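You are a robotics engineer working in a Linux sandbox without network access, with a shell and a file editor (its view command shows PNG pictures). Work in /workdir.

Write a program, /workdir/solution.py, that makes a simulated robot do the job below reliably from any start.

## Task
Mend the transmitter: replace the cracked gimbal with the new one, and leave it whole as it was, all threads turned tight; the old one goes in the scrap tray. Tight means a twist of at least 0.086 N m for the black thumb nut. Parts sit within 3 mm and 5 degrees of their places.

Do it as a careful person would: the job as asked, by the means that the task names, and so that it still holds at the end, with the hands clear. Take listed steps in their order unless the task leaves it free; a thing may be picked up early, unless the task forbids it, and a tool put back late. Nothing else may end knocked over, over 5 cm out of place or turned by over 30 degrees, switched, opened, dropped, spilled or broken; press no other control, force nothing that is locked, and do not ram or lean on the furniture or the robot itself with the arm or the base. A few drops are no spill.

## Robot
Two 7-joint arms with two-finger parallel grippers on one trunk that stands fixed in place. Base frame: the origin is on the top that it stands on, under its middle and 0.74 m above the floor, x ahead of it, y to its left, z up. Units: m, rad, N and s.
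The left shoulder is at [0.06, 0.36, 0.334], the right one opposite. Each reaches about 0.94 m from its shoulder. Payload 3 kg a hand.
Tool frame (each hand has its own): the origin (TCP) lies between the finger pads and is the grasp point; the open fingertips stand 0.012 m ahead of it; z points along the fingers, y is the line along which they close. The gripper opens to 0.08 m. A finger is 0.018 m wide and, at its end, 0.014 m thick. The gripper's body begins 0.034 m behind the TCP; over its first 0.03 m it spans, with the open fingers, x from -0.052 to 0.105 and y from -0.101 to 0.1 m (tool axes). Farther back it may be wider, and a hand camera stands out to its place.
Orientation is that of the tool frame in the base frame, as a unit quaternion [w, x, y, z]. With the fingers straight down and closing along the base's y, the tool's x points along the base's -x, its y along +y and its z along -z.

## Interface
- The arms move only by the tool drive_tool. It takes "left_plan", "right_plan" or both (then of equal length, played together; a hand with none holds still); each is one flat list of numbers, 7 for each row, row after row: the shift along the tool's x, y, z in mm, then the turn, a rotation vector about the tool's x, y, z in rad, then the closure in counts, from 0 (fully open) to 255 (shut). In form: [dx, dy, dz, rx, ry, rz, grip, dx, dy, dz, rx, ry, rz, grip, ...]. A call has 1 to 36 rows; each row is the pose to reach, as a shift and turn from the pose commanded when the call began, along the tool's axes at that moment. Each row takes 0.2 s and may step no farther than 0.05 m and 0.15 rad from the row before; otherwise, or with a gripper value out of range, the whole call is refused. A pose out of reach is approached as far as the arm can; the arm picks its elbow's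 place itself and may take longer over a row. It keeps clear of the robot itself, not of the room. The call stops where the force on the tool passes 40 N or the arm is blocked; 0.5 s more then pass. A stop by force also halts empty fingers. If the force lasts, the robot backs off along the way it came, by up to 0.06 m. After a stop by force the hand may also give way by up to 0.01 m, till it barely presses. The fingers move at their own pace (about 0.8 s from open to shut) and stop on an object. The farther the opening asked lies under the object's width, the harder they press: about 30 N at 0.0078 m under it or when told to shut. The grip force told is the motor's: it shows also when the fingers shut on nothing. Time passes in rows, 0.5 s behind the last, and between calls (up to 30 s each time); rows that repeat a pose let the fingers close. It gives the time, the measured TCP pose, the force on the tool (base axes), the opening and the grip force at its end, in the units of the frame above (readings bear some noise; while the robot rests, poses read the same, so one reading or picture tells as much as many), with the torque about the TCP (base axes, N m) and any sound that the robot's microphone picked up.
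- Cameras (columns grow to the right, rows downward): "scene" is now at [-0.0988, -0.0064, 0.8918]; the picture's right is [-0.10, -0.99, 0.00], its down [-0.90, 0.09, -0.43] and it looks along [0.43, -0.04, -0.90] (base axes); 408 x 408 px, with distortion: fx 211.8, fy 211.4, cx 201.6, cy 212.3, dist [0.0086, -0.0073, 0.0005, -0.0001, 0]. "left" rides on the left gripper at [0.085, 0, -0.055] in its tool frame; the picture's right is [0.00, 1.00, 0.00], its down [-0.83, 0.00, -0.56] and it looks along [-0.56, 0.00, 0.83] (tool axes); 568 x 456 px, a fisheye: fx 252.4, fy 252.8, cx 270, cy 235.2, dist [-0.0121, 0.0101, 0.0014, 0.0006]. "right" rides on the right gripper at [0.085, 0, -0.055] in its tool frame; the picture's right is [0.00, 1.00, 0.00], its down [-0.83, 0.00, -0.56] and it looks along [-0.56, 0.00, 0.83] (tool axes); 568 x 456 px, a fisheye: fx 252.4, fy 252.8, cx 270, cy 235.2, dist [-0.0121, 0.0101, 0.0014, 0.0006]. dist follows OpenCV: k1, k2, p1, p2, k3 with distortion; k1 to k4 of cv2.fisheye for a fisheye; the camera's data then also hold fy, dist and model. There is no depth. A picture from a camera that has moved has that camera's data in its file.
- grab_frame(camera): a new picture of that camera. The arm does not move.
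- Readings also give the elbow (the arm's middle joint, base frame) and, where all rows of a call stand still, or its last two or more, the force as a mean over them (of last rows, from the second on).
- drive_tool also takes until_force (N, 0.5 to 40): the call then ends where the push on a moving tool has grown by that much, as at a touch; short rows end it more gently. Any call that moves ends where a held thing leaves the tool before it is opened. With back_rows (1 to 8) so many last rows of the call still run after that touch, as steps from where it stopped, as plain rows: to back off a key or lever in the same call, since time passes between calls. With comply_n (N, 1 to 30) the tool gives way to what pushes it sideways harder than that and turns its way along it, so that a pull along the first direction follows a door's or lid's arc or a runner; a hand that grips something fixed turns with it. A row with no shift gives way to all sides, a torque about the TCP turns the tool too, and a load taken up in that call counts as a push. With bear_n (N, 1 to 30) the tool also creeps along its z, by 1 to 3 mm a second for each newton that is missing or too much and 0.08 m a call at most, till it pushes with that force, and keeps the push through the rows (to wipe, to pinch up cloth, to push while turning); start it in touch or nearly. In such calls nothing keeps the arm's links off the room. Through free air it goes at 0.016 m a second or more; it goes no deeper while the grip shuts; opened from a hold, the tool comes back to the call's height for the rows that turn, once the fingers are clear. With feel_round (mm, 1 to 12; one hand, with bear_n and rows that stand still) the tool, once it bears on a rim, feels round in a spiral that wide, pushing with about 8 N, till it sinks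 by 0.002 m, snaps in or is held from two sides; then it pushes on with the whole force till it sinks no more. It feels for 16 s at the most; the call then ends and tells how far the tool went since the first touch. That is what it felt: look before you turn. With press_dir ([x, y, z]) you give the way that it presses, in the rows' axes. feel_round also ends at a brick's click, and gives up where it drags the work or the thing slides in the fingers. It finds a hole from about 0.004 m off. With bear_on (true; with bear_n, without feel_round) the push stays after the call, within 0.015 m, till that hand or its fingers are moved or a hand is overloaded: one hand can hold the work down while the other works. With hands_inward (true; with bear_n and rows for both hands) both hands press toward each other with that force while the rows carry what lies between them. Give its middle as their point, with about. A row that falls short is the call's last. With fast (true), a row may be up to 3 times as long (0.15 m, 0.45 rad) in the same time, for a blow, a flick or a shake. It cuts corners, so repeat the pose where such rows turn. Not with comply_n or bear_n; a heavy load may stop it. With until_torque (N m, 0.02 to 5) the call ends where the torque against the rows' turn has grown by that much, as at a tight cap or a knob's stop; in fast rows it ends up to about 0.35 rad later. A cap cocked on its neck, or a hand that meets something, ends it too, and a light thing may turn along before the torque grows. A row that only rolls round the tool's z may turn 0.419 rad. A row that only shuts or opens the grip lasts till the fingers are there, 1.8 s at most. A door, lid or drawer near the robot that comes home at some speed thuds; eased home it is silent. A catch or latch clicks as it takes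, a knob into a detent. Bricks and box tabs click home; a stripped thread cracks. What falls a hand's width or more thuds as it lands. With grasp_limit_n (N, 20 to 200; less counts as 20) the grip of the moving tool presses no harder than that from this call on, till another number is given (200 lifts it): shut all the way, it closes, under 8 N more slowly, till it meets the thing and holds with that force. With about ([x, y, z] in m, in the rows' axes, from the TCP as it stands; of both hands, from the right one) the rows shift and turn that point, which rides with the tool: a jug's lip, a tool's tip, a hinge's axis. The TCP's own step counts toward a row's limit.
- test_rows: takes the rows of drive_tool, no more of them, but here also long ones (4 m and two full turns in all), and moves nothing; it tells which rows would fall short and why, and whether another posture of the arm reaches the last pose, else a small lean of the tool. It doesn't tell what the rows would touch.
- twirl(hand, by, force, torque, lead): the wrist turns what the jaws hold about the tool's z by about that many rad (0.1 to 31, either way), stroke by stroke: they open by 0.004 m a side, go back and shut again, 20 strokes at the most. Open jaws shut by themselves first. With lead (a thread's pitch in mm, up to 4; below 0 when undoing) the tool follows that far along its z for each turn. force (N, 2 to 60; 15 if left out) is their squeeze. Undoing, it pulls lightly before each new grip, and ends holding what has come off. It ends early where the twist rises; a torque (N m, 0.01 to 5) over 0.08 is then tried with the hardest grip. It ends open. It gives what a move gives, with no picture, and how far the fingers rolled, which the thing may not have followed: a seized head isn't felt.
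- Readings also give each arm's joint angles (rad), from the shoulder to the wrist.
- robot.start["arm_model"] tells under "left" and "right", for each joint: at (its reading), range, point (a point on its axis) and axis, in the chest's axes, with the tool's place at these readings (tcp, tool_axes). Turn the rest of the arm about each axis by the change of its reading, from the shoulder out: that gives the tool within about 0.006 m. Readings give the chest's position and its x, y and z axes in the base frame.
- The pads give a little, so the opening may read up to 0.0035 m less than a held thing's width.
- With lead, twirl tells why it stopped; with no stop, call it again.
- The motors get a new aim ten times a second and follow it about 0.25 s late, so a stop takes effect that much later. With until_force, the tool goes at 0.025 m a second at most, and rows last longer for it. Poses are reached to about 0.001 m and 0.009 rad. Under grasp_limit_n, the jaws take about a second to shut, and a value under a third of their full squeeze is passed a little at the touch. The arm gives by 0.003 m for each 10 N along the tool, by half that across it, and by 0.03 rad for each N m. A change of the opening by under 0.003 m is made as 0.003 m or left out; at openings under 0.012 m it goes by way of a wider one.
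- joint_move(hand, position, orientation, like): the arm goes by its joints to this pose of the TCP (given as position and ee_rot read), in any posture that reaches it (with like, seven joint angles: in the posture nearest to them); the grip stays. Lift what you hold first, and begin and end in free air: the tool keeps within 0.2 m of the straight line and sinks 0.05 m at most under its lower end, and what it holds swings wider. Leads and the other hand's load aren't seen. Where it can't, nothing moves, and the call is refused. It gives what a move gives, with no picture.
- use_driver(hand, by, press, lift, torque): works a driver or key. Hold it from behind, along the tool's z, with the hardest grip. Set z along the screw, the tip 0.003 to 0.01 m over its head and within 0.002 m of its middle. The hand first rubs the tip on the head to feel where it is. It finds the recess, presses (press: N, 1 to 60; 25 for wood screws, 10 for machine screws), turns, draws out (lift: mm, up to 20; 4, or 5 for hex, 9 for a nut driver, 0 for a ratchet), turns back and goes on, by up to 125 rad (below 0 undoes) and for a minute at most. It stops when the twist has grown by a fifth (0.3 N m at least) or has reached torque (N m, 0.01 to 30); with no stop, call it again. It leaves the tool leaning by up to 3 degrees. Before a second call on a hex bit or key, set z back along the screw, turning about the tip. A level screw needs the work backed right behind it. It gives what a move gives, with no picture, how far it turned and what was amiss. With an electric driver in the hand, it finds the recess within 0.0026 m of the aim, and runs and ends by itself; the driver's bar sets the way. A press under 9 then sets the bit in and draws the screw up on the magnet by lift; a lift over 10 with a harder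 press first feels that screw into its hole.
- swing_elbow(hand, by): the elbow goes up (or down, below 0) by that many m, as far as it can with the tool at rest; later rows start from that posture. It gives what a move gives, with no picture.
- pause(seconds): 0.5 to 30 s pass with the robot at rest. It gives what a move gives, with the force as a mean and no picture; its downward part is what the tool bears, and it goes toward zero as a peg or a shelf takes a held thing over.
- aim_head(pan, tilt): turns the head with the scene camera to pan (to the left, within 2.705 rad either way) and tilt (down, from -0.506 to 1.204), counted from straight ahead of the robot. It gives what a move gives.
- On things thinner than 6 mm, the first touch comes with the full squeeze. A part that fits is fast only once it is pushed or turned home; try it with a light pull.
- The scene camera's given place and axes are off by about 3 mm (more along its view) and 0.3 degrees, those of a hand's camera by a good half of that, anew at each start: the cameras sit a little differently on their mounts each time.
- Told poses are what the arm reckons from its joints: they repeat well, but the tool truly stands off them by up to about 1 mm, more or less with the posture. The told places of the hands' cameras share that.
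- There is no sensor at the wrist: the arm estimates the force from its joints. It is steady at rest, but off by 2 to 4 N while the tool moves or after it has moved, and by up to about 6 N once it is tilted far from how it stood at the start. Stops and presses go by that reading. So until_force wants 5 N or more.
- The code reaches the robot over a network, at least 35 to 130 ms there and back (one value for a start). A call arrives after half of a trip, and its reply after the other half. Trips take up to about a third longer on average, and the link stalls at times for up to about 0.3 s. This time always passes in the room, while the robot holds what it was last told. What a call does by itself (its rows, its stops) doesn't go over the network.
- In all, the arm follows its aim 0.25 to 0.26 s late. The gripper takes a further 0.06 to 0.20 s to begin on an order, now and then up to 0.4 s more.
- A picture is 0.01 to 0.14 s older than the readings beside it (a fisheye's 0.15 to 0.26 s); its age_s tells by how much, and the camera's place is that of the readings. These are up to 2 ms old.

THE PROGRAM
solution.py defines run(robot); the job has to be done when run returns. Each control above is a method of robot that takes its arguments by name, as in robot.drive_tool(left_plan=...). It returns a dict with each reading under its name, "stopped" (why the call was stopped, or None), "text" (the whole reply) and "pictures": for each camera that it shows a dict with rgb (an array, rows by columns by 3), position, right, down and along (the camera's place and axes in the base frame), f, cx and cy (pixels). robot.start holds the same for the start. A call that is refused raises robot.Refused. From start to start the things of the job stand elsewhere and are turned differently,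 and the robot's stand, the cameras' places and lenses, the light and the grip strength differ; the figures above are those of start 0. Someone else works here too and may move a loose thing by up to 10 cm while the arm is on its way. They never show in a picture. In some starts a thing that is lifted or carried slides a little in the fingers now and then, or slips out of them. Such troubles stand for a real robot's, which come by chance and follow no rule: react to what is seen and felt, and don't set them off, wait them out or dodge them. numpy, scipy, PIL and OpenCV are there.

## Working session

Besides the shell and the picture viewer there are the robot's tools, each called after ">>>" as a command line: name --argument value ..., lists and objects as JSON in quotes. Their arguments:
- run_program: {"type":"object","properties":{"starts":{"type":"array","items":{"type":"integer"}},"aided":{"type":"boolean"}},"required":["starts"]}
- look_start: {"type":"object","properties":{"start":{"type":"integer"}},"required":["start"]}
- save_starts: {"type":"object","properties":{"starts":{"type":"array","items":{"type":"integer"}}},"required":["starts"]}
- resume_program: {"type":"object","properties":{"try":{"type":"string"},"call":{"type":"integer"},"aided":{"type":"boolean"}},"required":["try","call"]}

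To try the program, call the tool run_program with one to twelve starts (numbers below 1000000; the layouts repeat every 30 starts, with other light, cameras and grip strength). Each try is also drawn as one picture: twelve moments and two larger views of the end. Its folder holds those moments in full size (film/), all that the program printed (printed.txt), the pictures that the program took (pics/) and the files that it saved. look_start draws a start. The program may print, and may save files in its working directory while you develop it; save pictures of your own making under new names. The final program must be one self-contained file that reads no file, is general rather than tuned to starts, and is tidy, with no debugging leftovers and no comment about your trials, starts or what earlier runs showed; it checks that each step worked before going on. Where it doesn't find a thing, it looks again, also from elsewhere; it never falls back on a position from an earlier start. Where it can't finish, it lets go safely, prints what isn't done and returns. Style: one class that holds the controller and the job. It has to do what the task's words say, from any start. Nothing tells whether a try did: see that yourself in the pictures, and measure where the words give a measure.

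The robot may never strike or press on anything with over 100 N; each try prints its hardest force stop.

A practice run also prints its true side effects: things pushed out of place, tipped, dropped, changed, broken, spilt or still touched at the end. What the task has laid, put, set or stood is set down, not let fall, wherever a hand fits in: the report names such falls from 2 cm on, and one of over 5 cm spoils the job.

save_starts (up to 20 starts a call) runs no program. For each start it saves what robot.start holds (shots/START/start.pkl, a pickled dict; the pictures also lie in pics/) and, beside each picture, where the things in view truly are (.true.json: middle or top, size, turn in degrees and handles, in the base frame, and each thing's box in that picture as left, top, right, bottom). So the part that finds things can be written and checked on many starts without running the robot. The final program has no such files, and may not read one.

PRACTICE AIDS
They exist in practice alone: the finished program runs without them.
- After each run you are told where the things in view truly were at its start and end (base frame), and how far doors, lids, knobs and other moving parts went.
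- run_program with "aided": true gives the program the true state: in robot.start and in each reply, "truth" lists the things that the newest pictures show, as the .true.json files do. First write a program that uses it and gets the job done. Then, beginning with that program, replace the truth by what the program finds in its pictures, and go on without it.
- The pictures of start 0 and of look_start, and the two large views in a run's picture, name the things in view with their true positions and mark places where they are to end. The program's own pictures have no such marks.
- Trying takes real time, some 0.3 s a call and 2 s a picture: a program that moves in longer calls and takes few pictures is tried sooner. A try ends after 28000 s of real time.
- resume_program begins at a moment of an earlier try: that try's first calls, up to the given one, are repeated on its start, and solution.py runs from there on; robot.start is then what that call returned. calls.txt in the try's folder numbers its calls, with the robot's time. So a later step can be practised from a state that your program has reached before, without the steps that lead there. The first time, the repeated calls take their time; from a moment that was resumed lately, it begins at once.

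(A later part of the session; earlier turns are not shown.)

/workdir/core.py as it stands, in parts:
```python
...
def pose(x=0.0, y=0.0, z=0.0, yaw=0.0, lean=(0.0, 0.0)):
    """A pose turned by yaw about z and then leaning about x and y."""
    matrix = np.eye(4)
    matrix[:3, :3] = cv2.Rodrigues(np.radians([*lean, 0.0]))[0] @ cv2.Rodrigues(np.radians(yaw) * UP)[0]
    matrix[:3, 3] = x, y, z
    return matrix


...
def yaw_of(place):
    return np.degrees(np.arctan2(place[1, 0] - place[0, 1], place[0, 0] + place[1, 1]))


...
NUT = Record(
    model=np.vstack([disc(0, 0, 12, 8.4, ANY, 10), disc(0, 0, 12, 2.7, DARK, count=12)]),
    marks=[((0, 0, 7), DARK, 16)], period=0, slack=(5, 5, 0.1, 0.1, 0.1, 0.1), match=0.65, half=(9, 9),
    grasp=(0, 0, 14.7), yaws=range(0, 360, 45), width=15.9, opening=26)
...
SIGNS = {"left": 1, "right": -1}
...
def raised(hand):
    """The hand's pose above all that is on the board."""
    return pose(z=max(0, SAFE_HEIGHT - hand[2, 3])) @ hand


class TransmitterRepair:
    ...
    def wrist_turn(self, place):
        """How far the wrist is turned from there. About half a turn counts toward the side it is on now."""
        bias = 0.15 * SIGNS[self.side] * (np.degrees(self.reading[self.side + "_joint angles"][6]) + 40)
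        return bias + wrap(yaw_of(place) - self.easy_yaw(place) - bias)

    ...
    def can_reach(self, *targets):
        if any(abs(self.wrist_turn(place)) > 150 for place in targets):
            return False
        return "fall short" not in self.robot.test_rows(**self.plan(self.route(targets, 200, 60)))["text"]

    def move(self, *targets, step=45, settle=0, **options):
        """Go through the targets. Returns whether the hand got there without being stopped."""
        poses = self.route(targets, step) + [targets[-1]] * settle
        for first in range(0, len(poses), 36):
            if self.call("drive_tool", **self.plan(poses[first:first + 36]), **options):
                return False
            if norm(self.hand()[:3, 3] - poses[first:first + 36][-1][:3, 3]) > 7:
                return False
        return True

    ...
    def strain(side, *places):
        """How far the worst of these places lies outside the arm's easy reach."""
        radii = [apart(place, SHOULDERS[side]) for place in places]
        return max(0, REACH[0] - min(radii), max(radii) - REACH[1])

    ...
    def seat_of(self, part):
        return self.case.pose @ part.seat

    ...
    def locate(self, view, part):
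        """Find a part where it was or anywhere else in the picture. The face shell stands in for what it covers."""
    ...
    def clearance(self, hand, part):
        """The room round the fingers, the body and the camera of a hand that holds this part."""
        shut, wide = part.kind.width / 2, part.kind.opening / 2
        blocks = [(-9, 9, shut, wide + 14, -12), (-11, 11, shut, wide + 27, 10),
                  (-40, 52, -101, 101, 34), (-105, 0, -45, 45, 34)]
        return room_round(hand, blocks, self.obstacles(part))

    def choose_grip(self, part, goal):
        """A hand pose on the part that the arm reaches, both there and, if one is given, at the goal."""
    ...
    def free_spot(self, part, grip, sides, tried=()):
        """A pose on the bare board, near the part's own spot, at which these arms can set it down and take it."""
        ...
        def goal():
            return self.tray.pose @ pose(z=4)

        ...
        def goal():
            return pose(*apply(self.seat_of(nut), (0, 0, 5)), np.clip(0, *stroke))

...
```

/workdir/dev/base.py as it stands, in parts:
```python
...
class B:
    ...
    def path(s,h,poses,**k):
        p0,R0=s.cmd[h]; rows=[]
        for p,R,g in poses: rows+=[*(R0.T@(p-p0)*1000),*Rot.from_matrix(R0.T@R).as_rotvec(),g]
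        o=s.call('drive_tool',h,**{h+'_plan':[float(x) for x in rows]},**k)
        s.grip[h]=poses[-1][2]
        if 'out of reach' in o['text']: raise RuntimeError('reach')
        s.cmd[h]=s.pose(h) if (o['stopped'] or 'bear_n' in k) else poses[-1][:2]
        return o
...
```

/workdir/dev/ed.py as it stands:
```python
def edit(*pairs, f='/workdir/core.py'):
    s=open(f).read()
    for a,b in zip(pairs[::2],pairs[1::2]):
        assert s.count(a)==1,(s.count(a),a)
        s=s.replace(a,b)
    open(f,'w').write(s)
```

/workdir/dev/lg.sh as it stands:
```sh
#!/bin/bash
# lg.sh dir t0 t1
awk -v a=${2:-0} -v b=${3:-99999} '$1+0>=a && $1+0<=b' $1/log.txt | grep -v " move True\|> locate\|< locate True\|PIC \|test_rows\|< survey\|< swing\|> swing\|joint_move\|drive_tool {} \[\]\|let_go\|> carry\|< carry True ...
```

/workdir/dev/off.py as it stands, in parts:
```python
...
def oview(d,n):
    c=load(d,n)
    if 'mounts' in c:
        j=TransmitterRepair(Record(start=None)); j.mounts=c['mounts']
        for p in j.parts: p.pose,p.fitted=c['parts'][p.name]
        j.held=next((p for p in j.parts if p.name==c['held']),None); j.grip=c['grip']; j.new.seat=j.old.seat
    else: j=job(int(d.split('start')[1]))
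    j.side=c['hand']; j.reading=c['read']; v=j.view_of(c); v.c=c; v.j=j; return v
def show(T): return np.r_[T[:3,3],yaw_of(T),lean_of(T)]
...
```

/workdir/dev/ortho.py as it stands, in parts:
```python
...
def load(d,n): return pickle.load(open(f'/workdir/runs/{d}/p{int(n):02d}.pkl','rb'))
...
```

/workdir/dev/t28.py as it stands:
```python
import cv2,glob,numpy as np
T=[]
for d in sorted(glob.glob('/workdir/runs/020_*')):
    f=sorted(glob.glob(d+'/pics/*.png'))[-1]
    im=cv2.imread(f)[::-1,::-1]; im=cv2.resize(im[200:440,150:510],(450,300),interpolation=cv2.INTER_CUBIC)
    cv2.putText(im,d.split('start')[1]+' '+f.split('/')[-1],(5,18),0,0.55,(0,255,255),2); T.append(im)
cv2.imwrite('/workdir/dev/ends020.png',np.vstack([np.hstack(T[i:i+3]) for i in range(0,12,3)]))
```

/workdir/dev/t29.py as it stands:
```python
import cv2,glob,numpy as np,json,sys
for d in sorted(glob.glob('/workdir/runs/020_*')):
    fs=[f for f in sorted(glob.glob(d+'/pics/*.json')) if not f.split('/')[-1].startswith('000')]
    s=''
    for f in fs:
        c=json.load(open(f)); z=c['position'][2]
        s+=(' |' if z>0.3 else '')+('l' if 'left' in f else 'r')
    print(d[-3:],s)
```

```bash
cd /workdir; cmp core.py solution.py && echo same; sed -i 's/020/021/g' dev/t29.py dev/t28.py && python dev/t29.py && python dev/t28.py
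for d in runs/021_*; do echo "$d $(awk '/twirl/{printf "call %s took %.1f s; ",$1,$2-p} {p=$2}' $d/calls.txt)"; done
echo; awk '$2>590' runs/021_start163/calls.txt | grep -v test_rows | tr '\n' ';' | sed 's/ s / /g; s/drive_tool/d/g'; echo; echo; dev/lg.sh runs/019_start43 595 770 230 | grep -v "cannot reach"
```

```text
same
150  |r |rr |rrrrr |rrrrrr |rrrrrr |rrrrrr |r |llllll |lllllllll |lllllllll |l |rrrrrrrr |rrrrrr |rrrrrr |r
151  |r |rr |rrrrrr |rrrrrr |rrrrrr |rrrrrr |r |llllll |lllllllll |lllllllll |l |rrrrrrrr |rrrrrr |rrrrrr |r
154  |r |rr |rrrrrr |rrrrrr |rrrrrr |rrrrrr |rrrrrr |r |lllllllll |lllllllll |l |rrrrrrrr |rrrrrr |rrrrrr |r
155  |r |rr |rrrrr |rrrrrr |rrrrrr |rrrrrr |r |llllll |lllll |llll |llll |lllll |lllllllll |lllllllll |l |rrrrrrrr |rrrrrr |rrrrrr |r
156  |r |rr |rrrrrr |rrrrrr |rrrrrr |rrrrrr |r |llllll |l |rrrrr |rrrrrrrrr |rrrrrrrrr |rrrrrrrr |rrrrrr |rrrrrr |r
157  |r |rr |rrrrr |rrrrrr |rrrrrr |rrrrrr |r |llllll |lllll |lllllllll |lllllllll |l |rrrrrrrr |rrrrrr |rrrrrr |r
159  |r |rr |rrrrr |rrrrrr |rrrrrr |rrrrrr |rrrrrr |r |lllllllll |lllllllll |l |rrrrrrrr |rrrrrr |rrrrrr |r
160  |r |rr |rrrrr |rrrrrr |rrrrrr |rrrrrr |rrrrr |rrrrr |rrrrrr |rrrrrrrrr |rrrrrrrrr |rrrrrrrr |rrrrrr |rrrrrr |r
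163  |r |rr |rrrrr |rrrrrr |rrrrrr |rrrrrr |rrrrrr |rrrrrrrrr |rrrrrrrrr |rrrrrrrr |rrrrrr |rrrrrrr |r
169  |r |rr |rrrrr |rrrrrr |rrrrrr |rrrrrr |r |llllll |llll |lllllllll |lllllllll |l |rrrrrrrr |rrrrrr |rrrrrr |r
177  |r |rr |rrrrrr |rrrrrr |rrrrrr |rrrrrr |rrrrrr |r |lllllllll |lllllllll |l |rrrrrrrr |rrrrrr |rrrrrr |r
179  |r |rr |rrrrr |rrrrrr |rrrrrr |rrrrrr |rrrrrr |rrrrrrrrr |rrrrrrrrr |rrrrrrrr |rrrrrr |rrrrrrrr |r
runs/021_start150 call 354 took 16.0 s; call 413 took 26.4 s; 
runs/021_start151 call 358 took 15.0 s; call 416 took 15.1 s; 
runs/021_start154 call 344 took 15.5 s; call 388 took 15.9 s; 
runs/021_start155 call 463 took 16.3 s; call 508 took 15.3 s; 
runs/021_start156 call 389 took 16.1 s; call 447 took 15.3 s; 
runs/021_start157 call 379 took 17.4 s; call 423 took 15.8 s; 
runs/021_start159 call 341 took 15.9 s; call 385 took 15.9 s; 
runs/021_start160 call 375 took 16.1 s; call 419 took 15.9 s; 
runs/021_start163 call 371 took 15.9 s; call 460 took 23.2 s; 
runs/021_start169 call 383 took 15.3 s; call 442 took 26.6 s; 
runs/021_start177 call 344 took 15.8 s; call 388 took 15.7 s; 
runs/021_start179 call 372 took 15.9 s; call 466 took 22.7 s; 

371 593.5 twirl;372 594.4 d;373 596.2 d;374 597.3 pause;375 597.3 grab_frame;376 601.1 d;377 602.2 pause;378 602.3 grab_frame;380 604.2 d;381 605.3 pause;382 605.4 grab_frame;383 609.2 d;384 610.2 pause;385 610.3 grab_frame;386 611.5 d;387 612.9 d;388 613.7 d;389 614.8 d;390 616.2 d;423 622.9 d;424 624.0 pause;425 624.1 grab_frame;426 625.5 d;427 626.6 pause;428 626.7 grab_frame;429 627.5 d;430 629.4 d;431 631.0 d;432 633.2 d;433 634.3 pause;434 634.3 grab_frame;435 635.8 d;436 638.9 d;437 643.3 d;438 647.1 d;439 651.0 d;440 655.0 d;441 659.2 d;442 663.0 d;443 667.0 d;444 670.9 d;445 674.9 d;446 679.0 d;447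 683.0 d;448 686.7 d;449 690.9 d;450 695.1 d;451 699.1 d;452 703.3 d;453 707.4 d;454 711.3 d;455 715.3 d;456 719.3 d;457 723.1 d;458 726.9 d;459 730.9 d;460 754.1 twirl;461 755.1 d;462 757.0 d;463 758.0 pause;464 758.1 grab_frame;465 762.5 d;466 763.6 pause;467 763.6 grab_frame;468 764.7 d;469 768.6 d;470 770.2 joint_move;

 596.0 track right thumb nut True q 0.91 [176.6 63.6 52.5 0.8 -0. 0. ] ERR [-0.4 -0.4 0.5] yaw -174.2 tilt 0
 596.0 < lies_at True
 596.0 < screw_on None
 596.0 > screw_on left thumb nut
 596.0 > survey lower shell left thumb nut
 601.0 track face shell True q 0.94 [218.5 130.6 34.4 1.1 0.1 -0.1] ERR [-0.6 -0.4 -0.1] yaw 0.1 tilt 0
 601.0 track left thumb nut True q 0.95 [346.1 39.5 10.6 -0. 0. 0. ] ERR [-1.9 0.5 0.6] yaw -114.0 tilt 0
 601.0 > fetch left thumb nut [173.3 195.8 52.4 1.1 0. 0. ]
 601.0 > use_arm right
 601.0 < use_arm None
 601.0 < choose_grip [0. 0. 14.7 0. 0. 0. ]
 601.0 > take left thumb nut [0. 0. 14.7 0. 0. 0. ]
 604.0 track left thumb nut True q 1.00 [347.1 39.4 10.6 -0. 0. 0. ] ERR [-0.9 0.4 0.6] yaw -114.0 tilt 0
 609.2 track left thumb nut True q 0.98 [347.4 39.7 10.6 -0. 0. 0. ] ERR [-0.6 0.7 0.6] yaw -114.0 tilt 0
 615.2 < take True
 615.2 < fetch True
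 615.2 > stroke_at [173.3 195.8 52.4 1.1 0. 0. ]
 615.2 < stroke_at (68.5 158.5)
 615.2 > insert fn face shell
 622.8 hold left thumb nut True q 0.78 [0. 0. -13.5 -0. 0. 0.1] [172.8 194.3 91.1 68.7 0.3 0. ] ERR [-0.2 -0.7 1.1] yaw -113.3 tilt 1
 622.8 track face shell True q 0.93 [219.3 130.6 34.6 1. -0.3 -0.1] ERR [0.3 -0.3 0.1] yaw 0.0 tilt 0
 625.4 hold left thumb nut True q 0.78 [0. 0. -13.5 -0. 0. 0.2] [174. 195.8 73.5 68.7 -0.2 0.1] ERR [0. -0.1 1.5] yaw -113.3 tilt 0
 629.6 move False [174.1 195.6 67.1 68.5 0.2 -0.1] off [-0.3 -0.4 4.4 -0.2 0.1 -0.3] F [0.7, -0.6, 0.0] gap 15.4 q [0.6 0.6 0.7 2.1 -0.7 0.6 0.6] #435
 629.6 drive_tool {'bear_n': 6} [] [174.4 195.2 71.5] gap 0.0154 30.1 F [0.5, -2.4, 5.0] q [0.6 0.6 0.7 2.1 -0.7 0.6 0.6] #436
 632.9 hold left thumb nut True q 0.68 [0. 0. -13.6 -0. 0. 0.3] [174.4 195.4 57.9 68.2 0.2 0. ] ERR [-0.6 -0.7 0.9] yaw -113.8 tilt 0
 632.9 < insert True
 634.4 > spin left thumb nut -2070 (68.5 158.5)
 722.7 < spin None
 722.7 twirl {'by': 12} ['fingers rolled: 1.92', 'strokes: 3', 'stopped: the twist at the wrist rose to the torque asked for'] [176. 195.4 66.5] gap 0.0258 0.1 F [-0.9, -1.3, -0.8] q [0.5 0.7 0.8 2.1 -0.9 0.7 -0.3] #464
 748.6 track left thumb nut True q 0.92 [176.1 195.3 52.6 1. -0. -0. ] ERR [0.1 0.3 0.6] yaw -151.0 tilt 0
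 748.6 < lies_at True
 748.6 < screw_on None
```

```bash
cd /workdir && cat > dev/t31.py <<'EOF'
import cv2,glob,numpy as np,json
def groups(s):
    G=[]
    for f in sorted(glob.glob(f'/workdir/runs/021_start{s}/pics/*.png')):
        if f.split('/')[-1].startswith('000'): continue
        p=json.load(open(f[:-3]+'json'))['position']
        if p[2]>0.3: G.append([])
        G[-1].append((s,f,p))
    return G
def sheet(name,rows):
    R=[]
    for g in rows:
        T=[]
        for s,f,p in g[:5]:
            im=cv2.resize(cv2.imread(f)[::-1,::-1],(340,273),interpolation=cv2.INTER_AREA)
            cv2.putText(im,f'{s}:'+f.split('/')[-1][:3]+' '+str([round(1000*v) for v in p]),(5,16),0,0.5,(0,0,255),2); T.append(im)
        R.append(np.hstack(T+[0*T[0]]*(5-len(T))))
    cv2.imwrite(f'/workdir/dev/{name}.png',np.vstack(R))
sheet('retry155',groups(155)[8:13])
sheet('retry_rest',groups(160)[6:8]+[groups(156)[9],groups(157)[8],groups(169)[8]])
EOF
python dev/t31.py
```

```text
(no output)
```

View /workdir/dev/ends021.png

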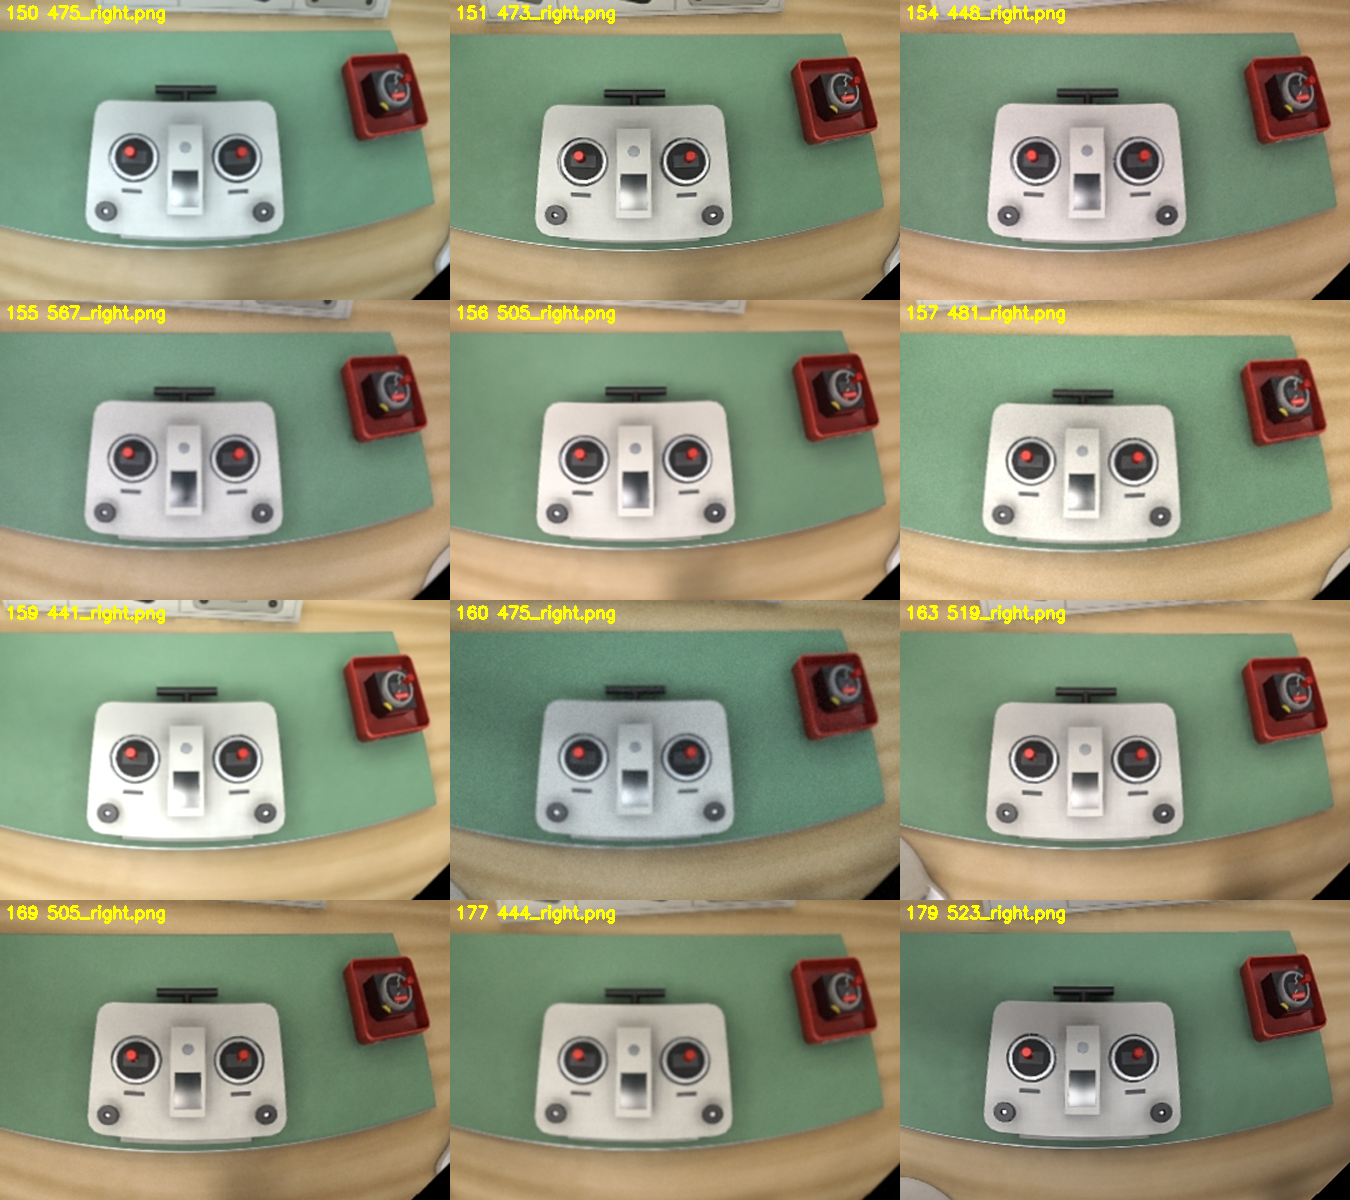

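View /workdir/dev/retry155.png

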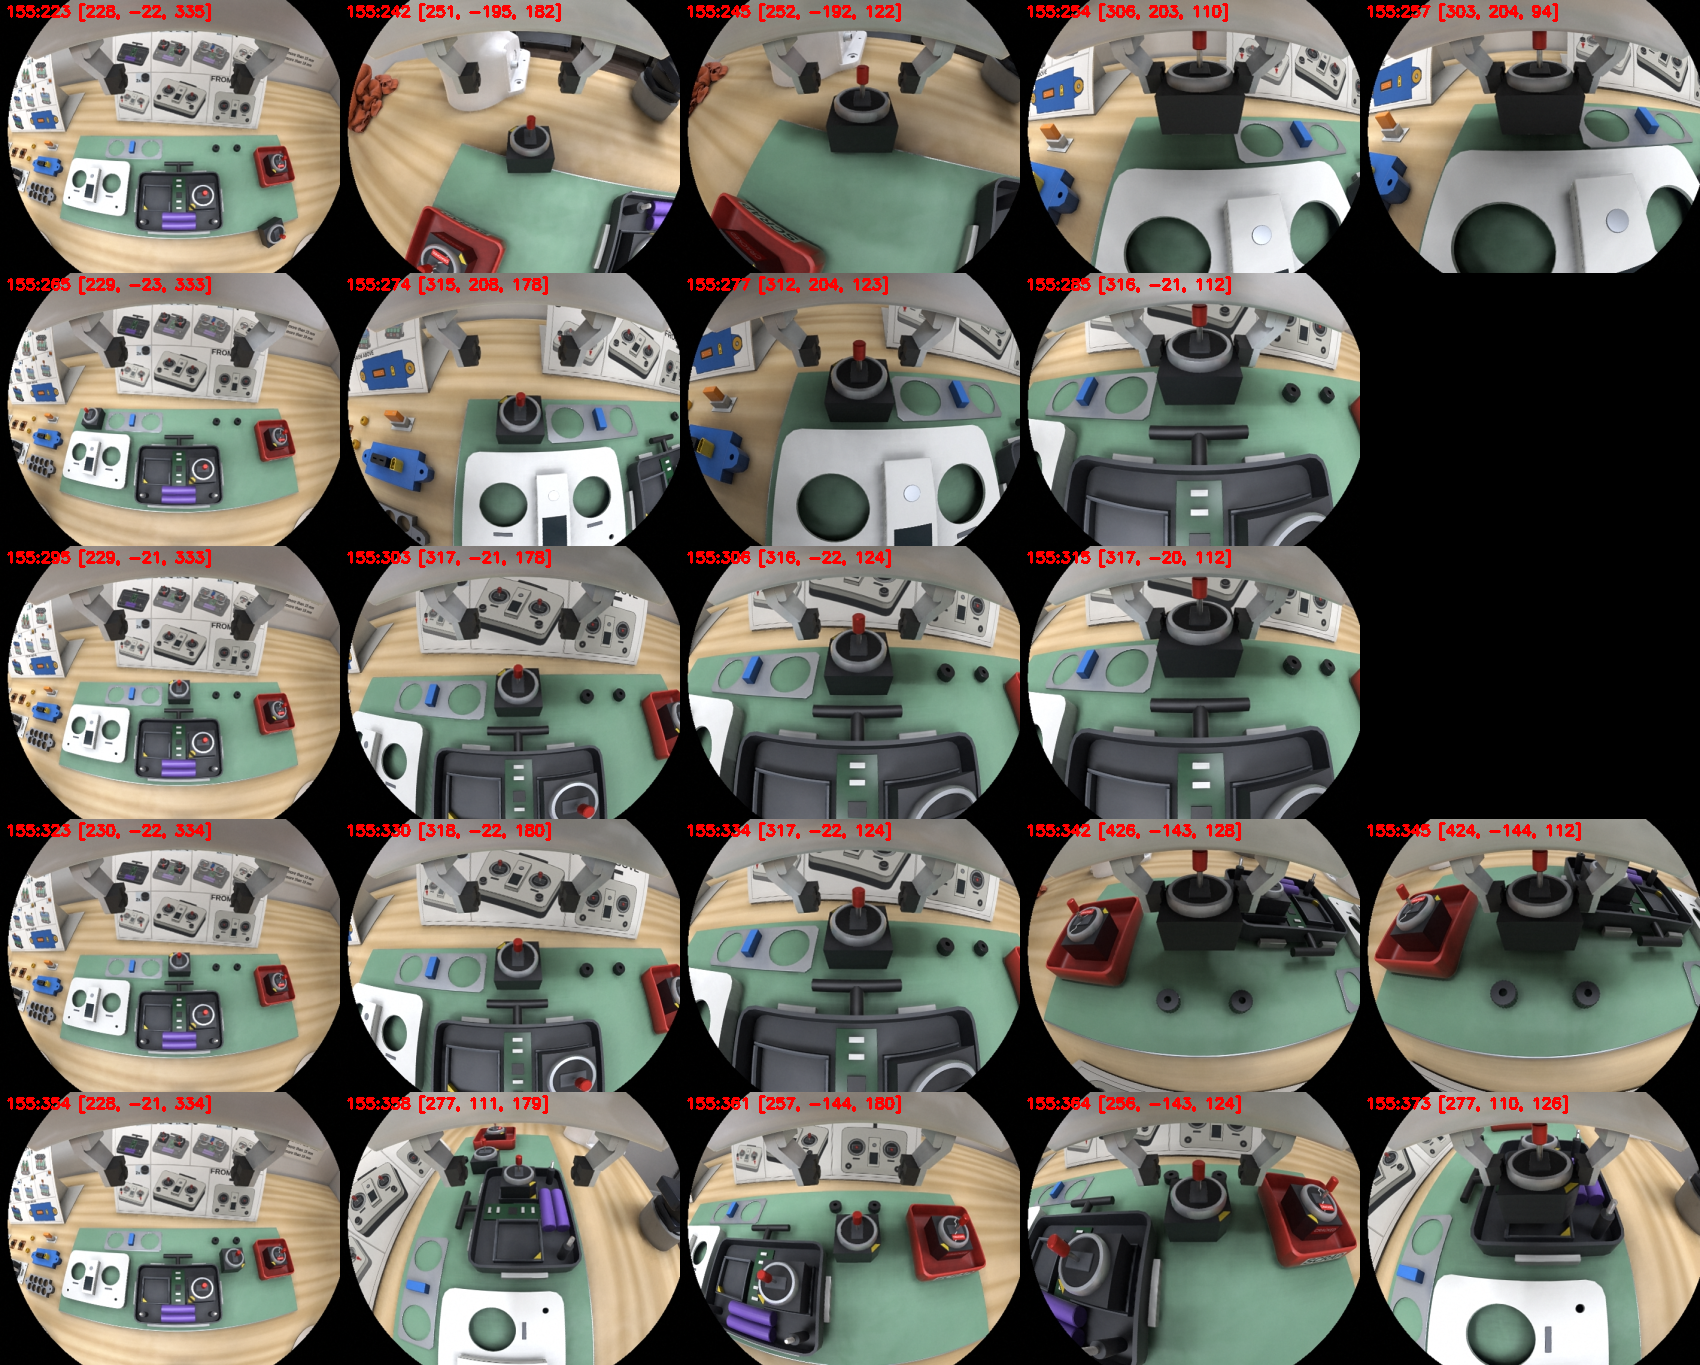

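View /workdir/dev/retry_rest.png

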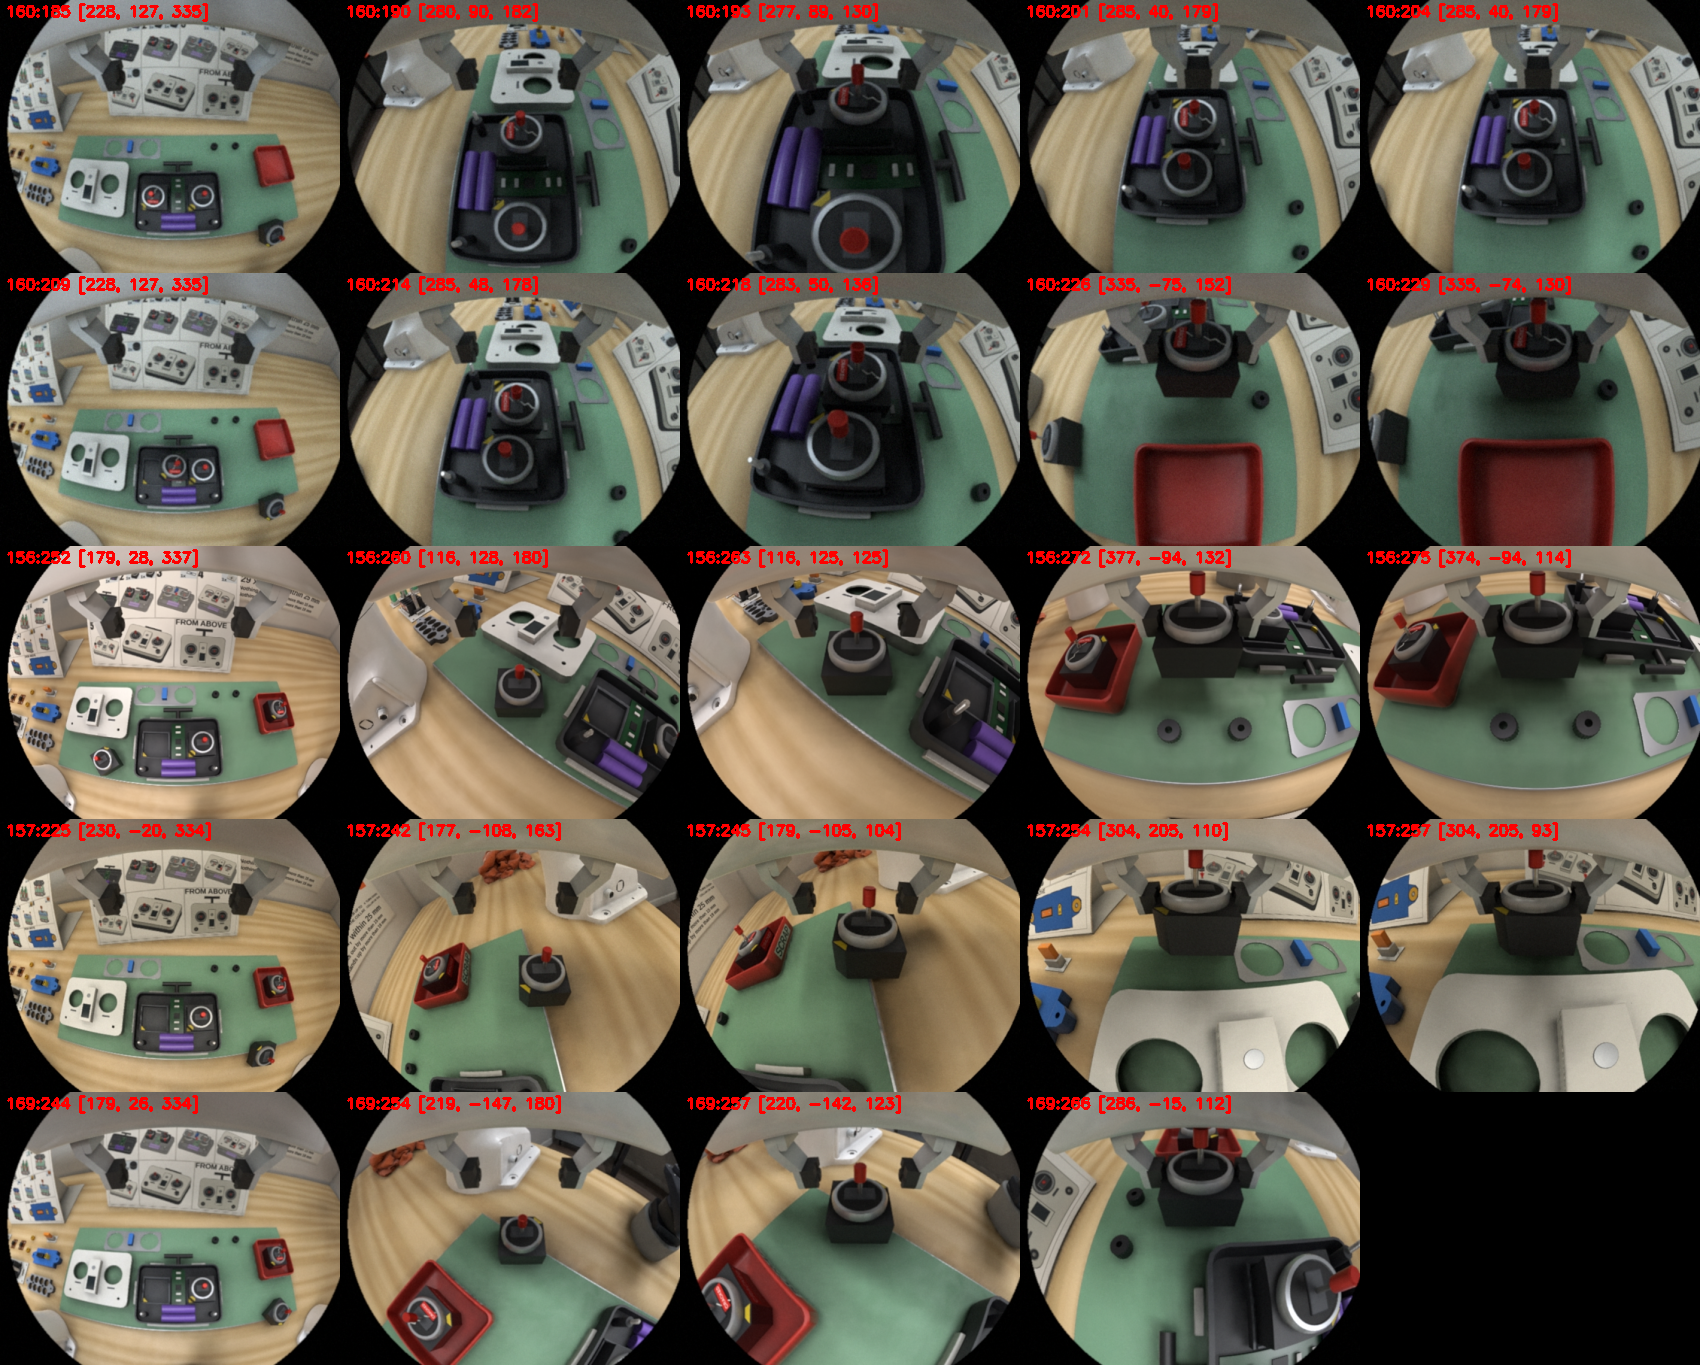

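```bash
cd /workdir/dev && cat > e22.py <<'EOF'
from ed import edit
edit(
'''    def choose_grip(self, part, goal):
        """A hand pose on the part that the arm reaches, both there and, if one is given, at the goal."""
''','''    def choose_grip(self, part, source, goal):
        """A hand pose on the part that the arm reaches, both at the source and, if one is given, at the goal."""
''',
'hands = [part.pose @ grip] + (','hands = [source @ grip] + (',
'''    def free_spot(self, part, grip, sides, tried=()):
        """A pose on the bare board, near the part's own spot, at which these arms can set it down and take it."""
''','''    def free_spot(self, part, grip, sides, tried=(), next_grip=None):
        """A pose on the bare board, near the part's own spot, at which these arms can set it down and take it.

        A pose that also allows the next grip, if one is given, comes before all others.
        """
''',
'''        for yaw, (margin, room) in product((0, 90, -90, 180), ((8, 5), (2, 3))):
''','''        demands = [[grip]] if next_grip is None else [[grip, next_grip], [grip]]
        for grips, yaw, (margin, room) in product(demands, (0, 90, -90, 180), ((8, 5), (2, 3))):
''',
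'''                hand = place @ grip
                if (any(''','''                hand, hands = place @ grip, [place @ each for each in grips]
                if (any(''',
'''                        or self.clearance(hand, part) < room):
                    continue
                if self.can_reach(raised(hand), hand):
''','''                        or any(self.clearance(each, part) < room for each in hands)):
                    continue
                if all(self.can_reach(raised(each), each) for each in hands):
''',
'''            grip = None if self.strain(side, goal) > 25 else self.choose_grip(part, goal)
''','''            near = self.strain(side, goal) <= 25
            grip = self.choose_grip(part, part.pose, goal) if near else None
''',
'''            grip = self.choose_grip(part, None)
            if grip is not None:
                spot = self.free_spot(part, grip, SIGNS)
''','''            grip = self.choose_grip(part, part.pose, None)
            if grip is not None:
                next_grip = self.choose_grip(part, goal, goal) if near and part.kind is not NUT else None
                spot = self.free_spot(part, grip, SIGNS, next_grip=next_grip)
''')
EOF
python e22.py && awk 'length>120' ../core.py; grep -n "choose_grip(\|free_spot(" ../core.py
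cat > t32.py <<'EOF'
# replay the regrip decisions of logged runs with the new free_spot (reach: wrist range only)
from off import *
import re,os
for d in sorted(glob.glob('../runs/01[789]_*')):
    d=os.path.basename(d); pic=0
    for l in open(f'../runs/{d}/log.txt'):
        m=re.search(r'PIC (\d+)',l)
        if m: pic=int(m.group(1))
        m=re.search(r'> free_spot new gimbal \[(.*?)\] \{',l)
        if m:
            v=oview(d,pic); j=v.j; j.overviews=[v]; j.locate(v,j.new)
            j.can_reach=lambda *t:all(abs(j.wrist_turn(p))<=150 for p in t)
            a=np.array(m.group(1).split(),float); g0=pose(*a[:4],a[4:]); goal=j.seat_of(j.new)
            nxt=j.choose_grip(j.new,goal,goal); out=[]
            for turn in (0,90,180,270):
                g=pose(yaw=turn)@g0; t=time.time(); s=j.free_spot(j.new,g,SIGNS,next_grip=nxt); dt=time.time()-t
                out.append('%d:%s %s %.0fs'%(yaw_of(g),show(inv(j.case.pose)@s)[[0,1,3]].round(),j.choose_grip(j.new,s,goal) is not None,dt))
            print(d,j.side,'lean',a[4:],'next',nxt is not None and round(yaw_of(nxt)),' | '.join(out))
EOF
python t32.py
```

```text
581:    def choose_grip(self, part, source, goal):
612:    def free_spot(self, part, grip, sides, tried=(), next_grip=None):
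732:            tried.append(self.free_spot(self.held, self.grip, [self.side], tried))
747:            grip = self.choose_grip(part, part.pose, goal) if near else None
752:            grip = self.choose_grip(part, part.pose, None)
754:                next_grip = self.choose_grip(part, goal, goal) if near and part.kind is not NUT else None
755:                spot = self.free_spot(part, grip, SIGNS, next_grip=next_grip)
846:            spot, stroke = self.free_spot(nut, pose(*NUT.grasp), [self.side]), self.stroke_at(self.seat_of(nut))
863:            spot = self.free_spot(part, pose(*part.kind.grasp), [self.side])
017_start36 right lean [0. 0.] next -90 180:[  73. -122.  -90.] True 1s | -90:[  67. -128.   90.] True 1s | 0:[  73. -122.   90.] True 1s | 89:[  73. -122.   90.] True 1s
018_start38 left lean [0. 0.] next -90 180:[ -16. -160.    0.] True 0s | -90:[  66. -130.    0.] True 0s | 0:[  66. -130.    0.] True 0s | 89:[ -16. -160.    0.] True 1s
019_start49 left lean [0. 0.] next -90 180:[  72. -124.    0.] True 0s | -90:[  66. -130.    0.] True 0s | 0:[  72. -124.    0.] True 1s | 89:[  72. -124.   90.] True 1s
019_start65 left lean [12. -0.] next -90 90:[  73. -122.   90.] True 1s | 180:[  73. -122.   -0.] True 0s | -90:[  73. -122.   -0.] True 0s | 0:[  73. -122.   -0.] True 0s
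019_start66 right lean [0. 0.] next -90 180:[  70. -122.  -90.] True 2s | -90:[  70. -122.   90.] True 1s | 0:[  70. -122.   90.] True 1s | 89:[  70. -122.   90.] True 1s
```

```bash
cd /workdir && cp core.py dev/core_022.py && cp core.py solution.py && python -c "import solution"
```

```text
(no output)
```

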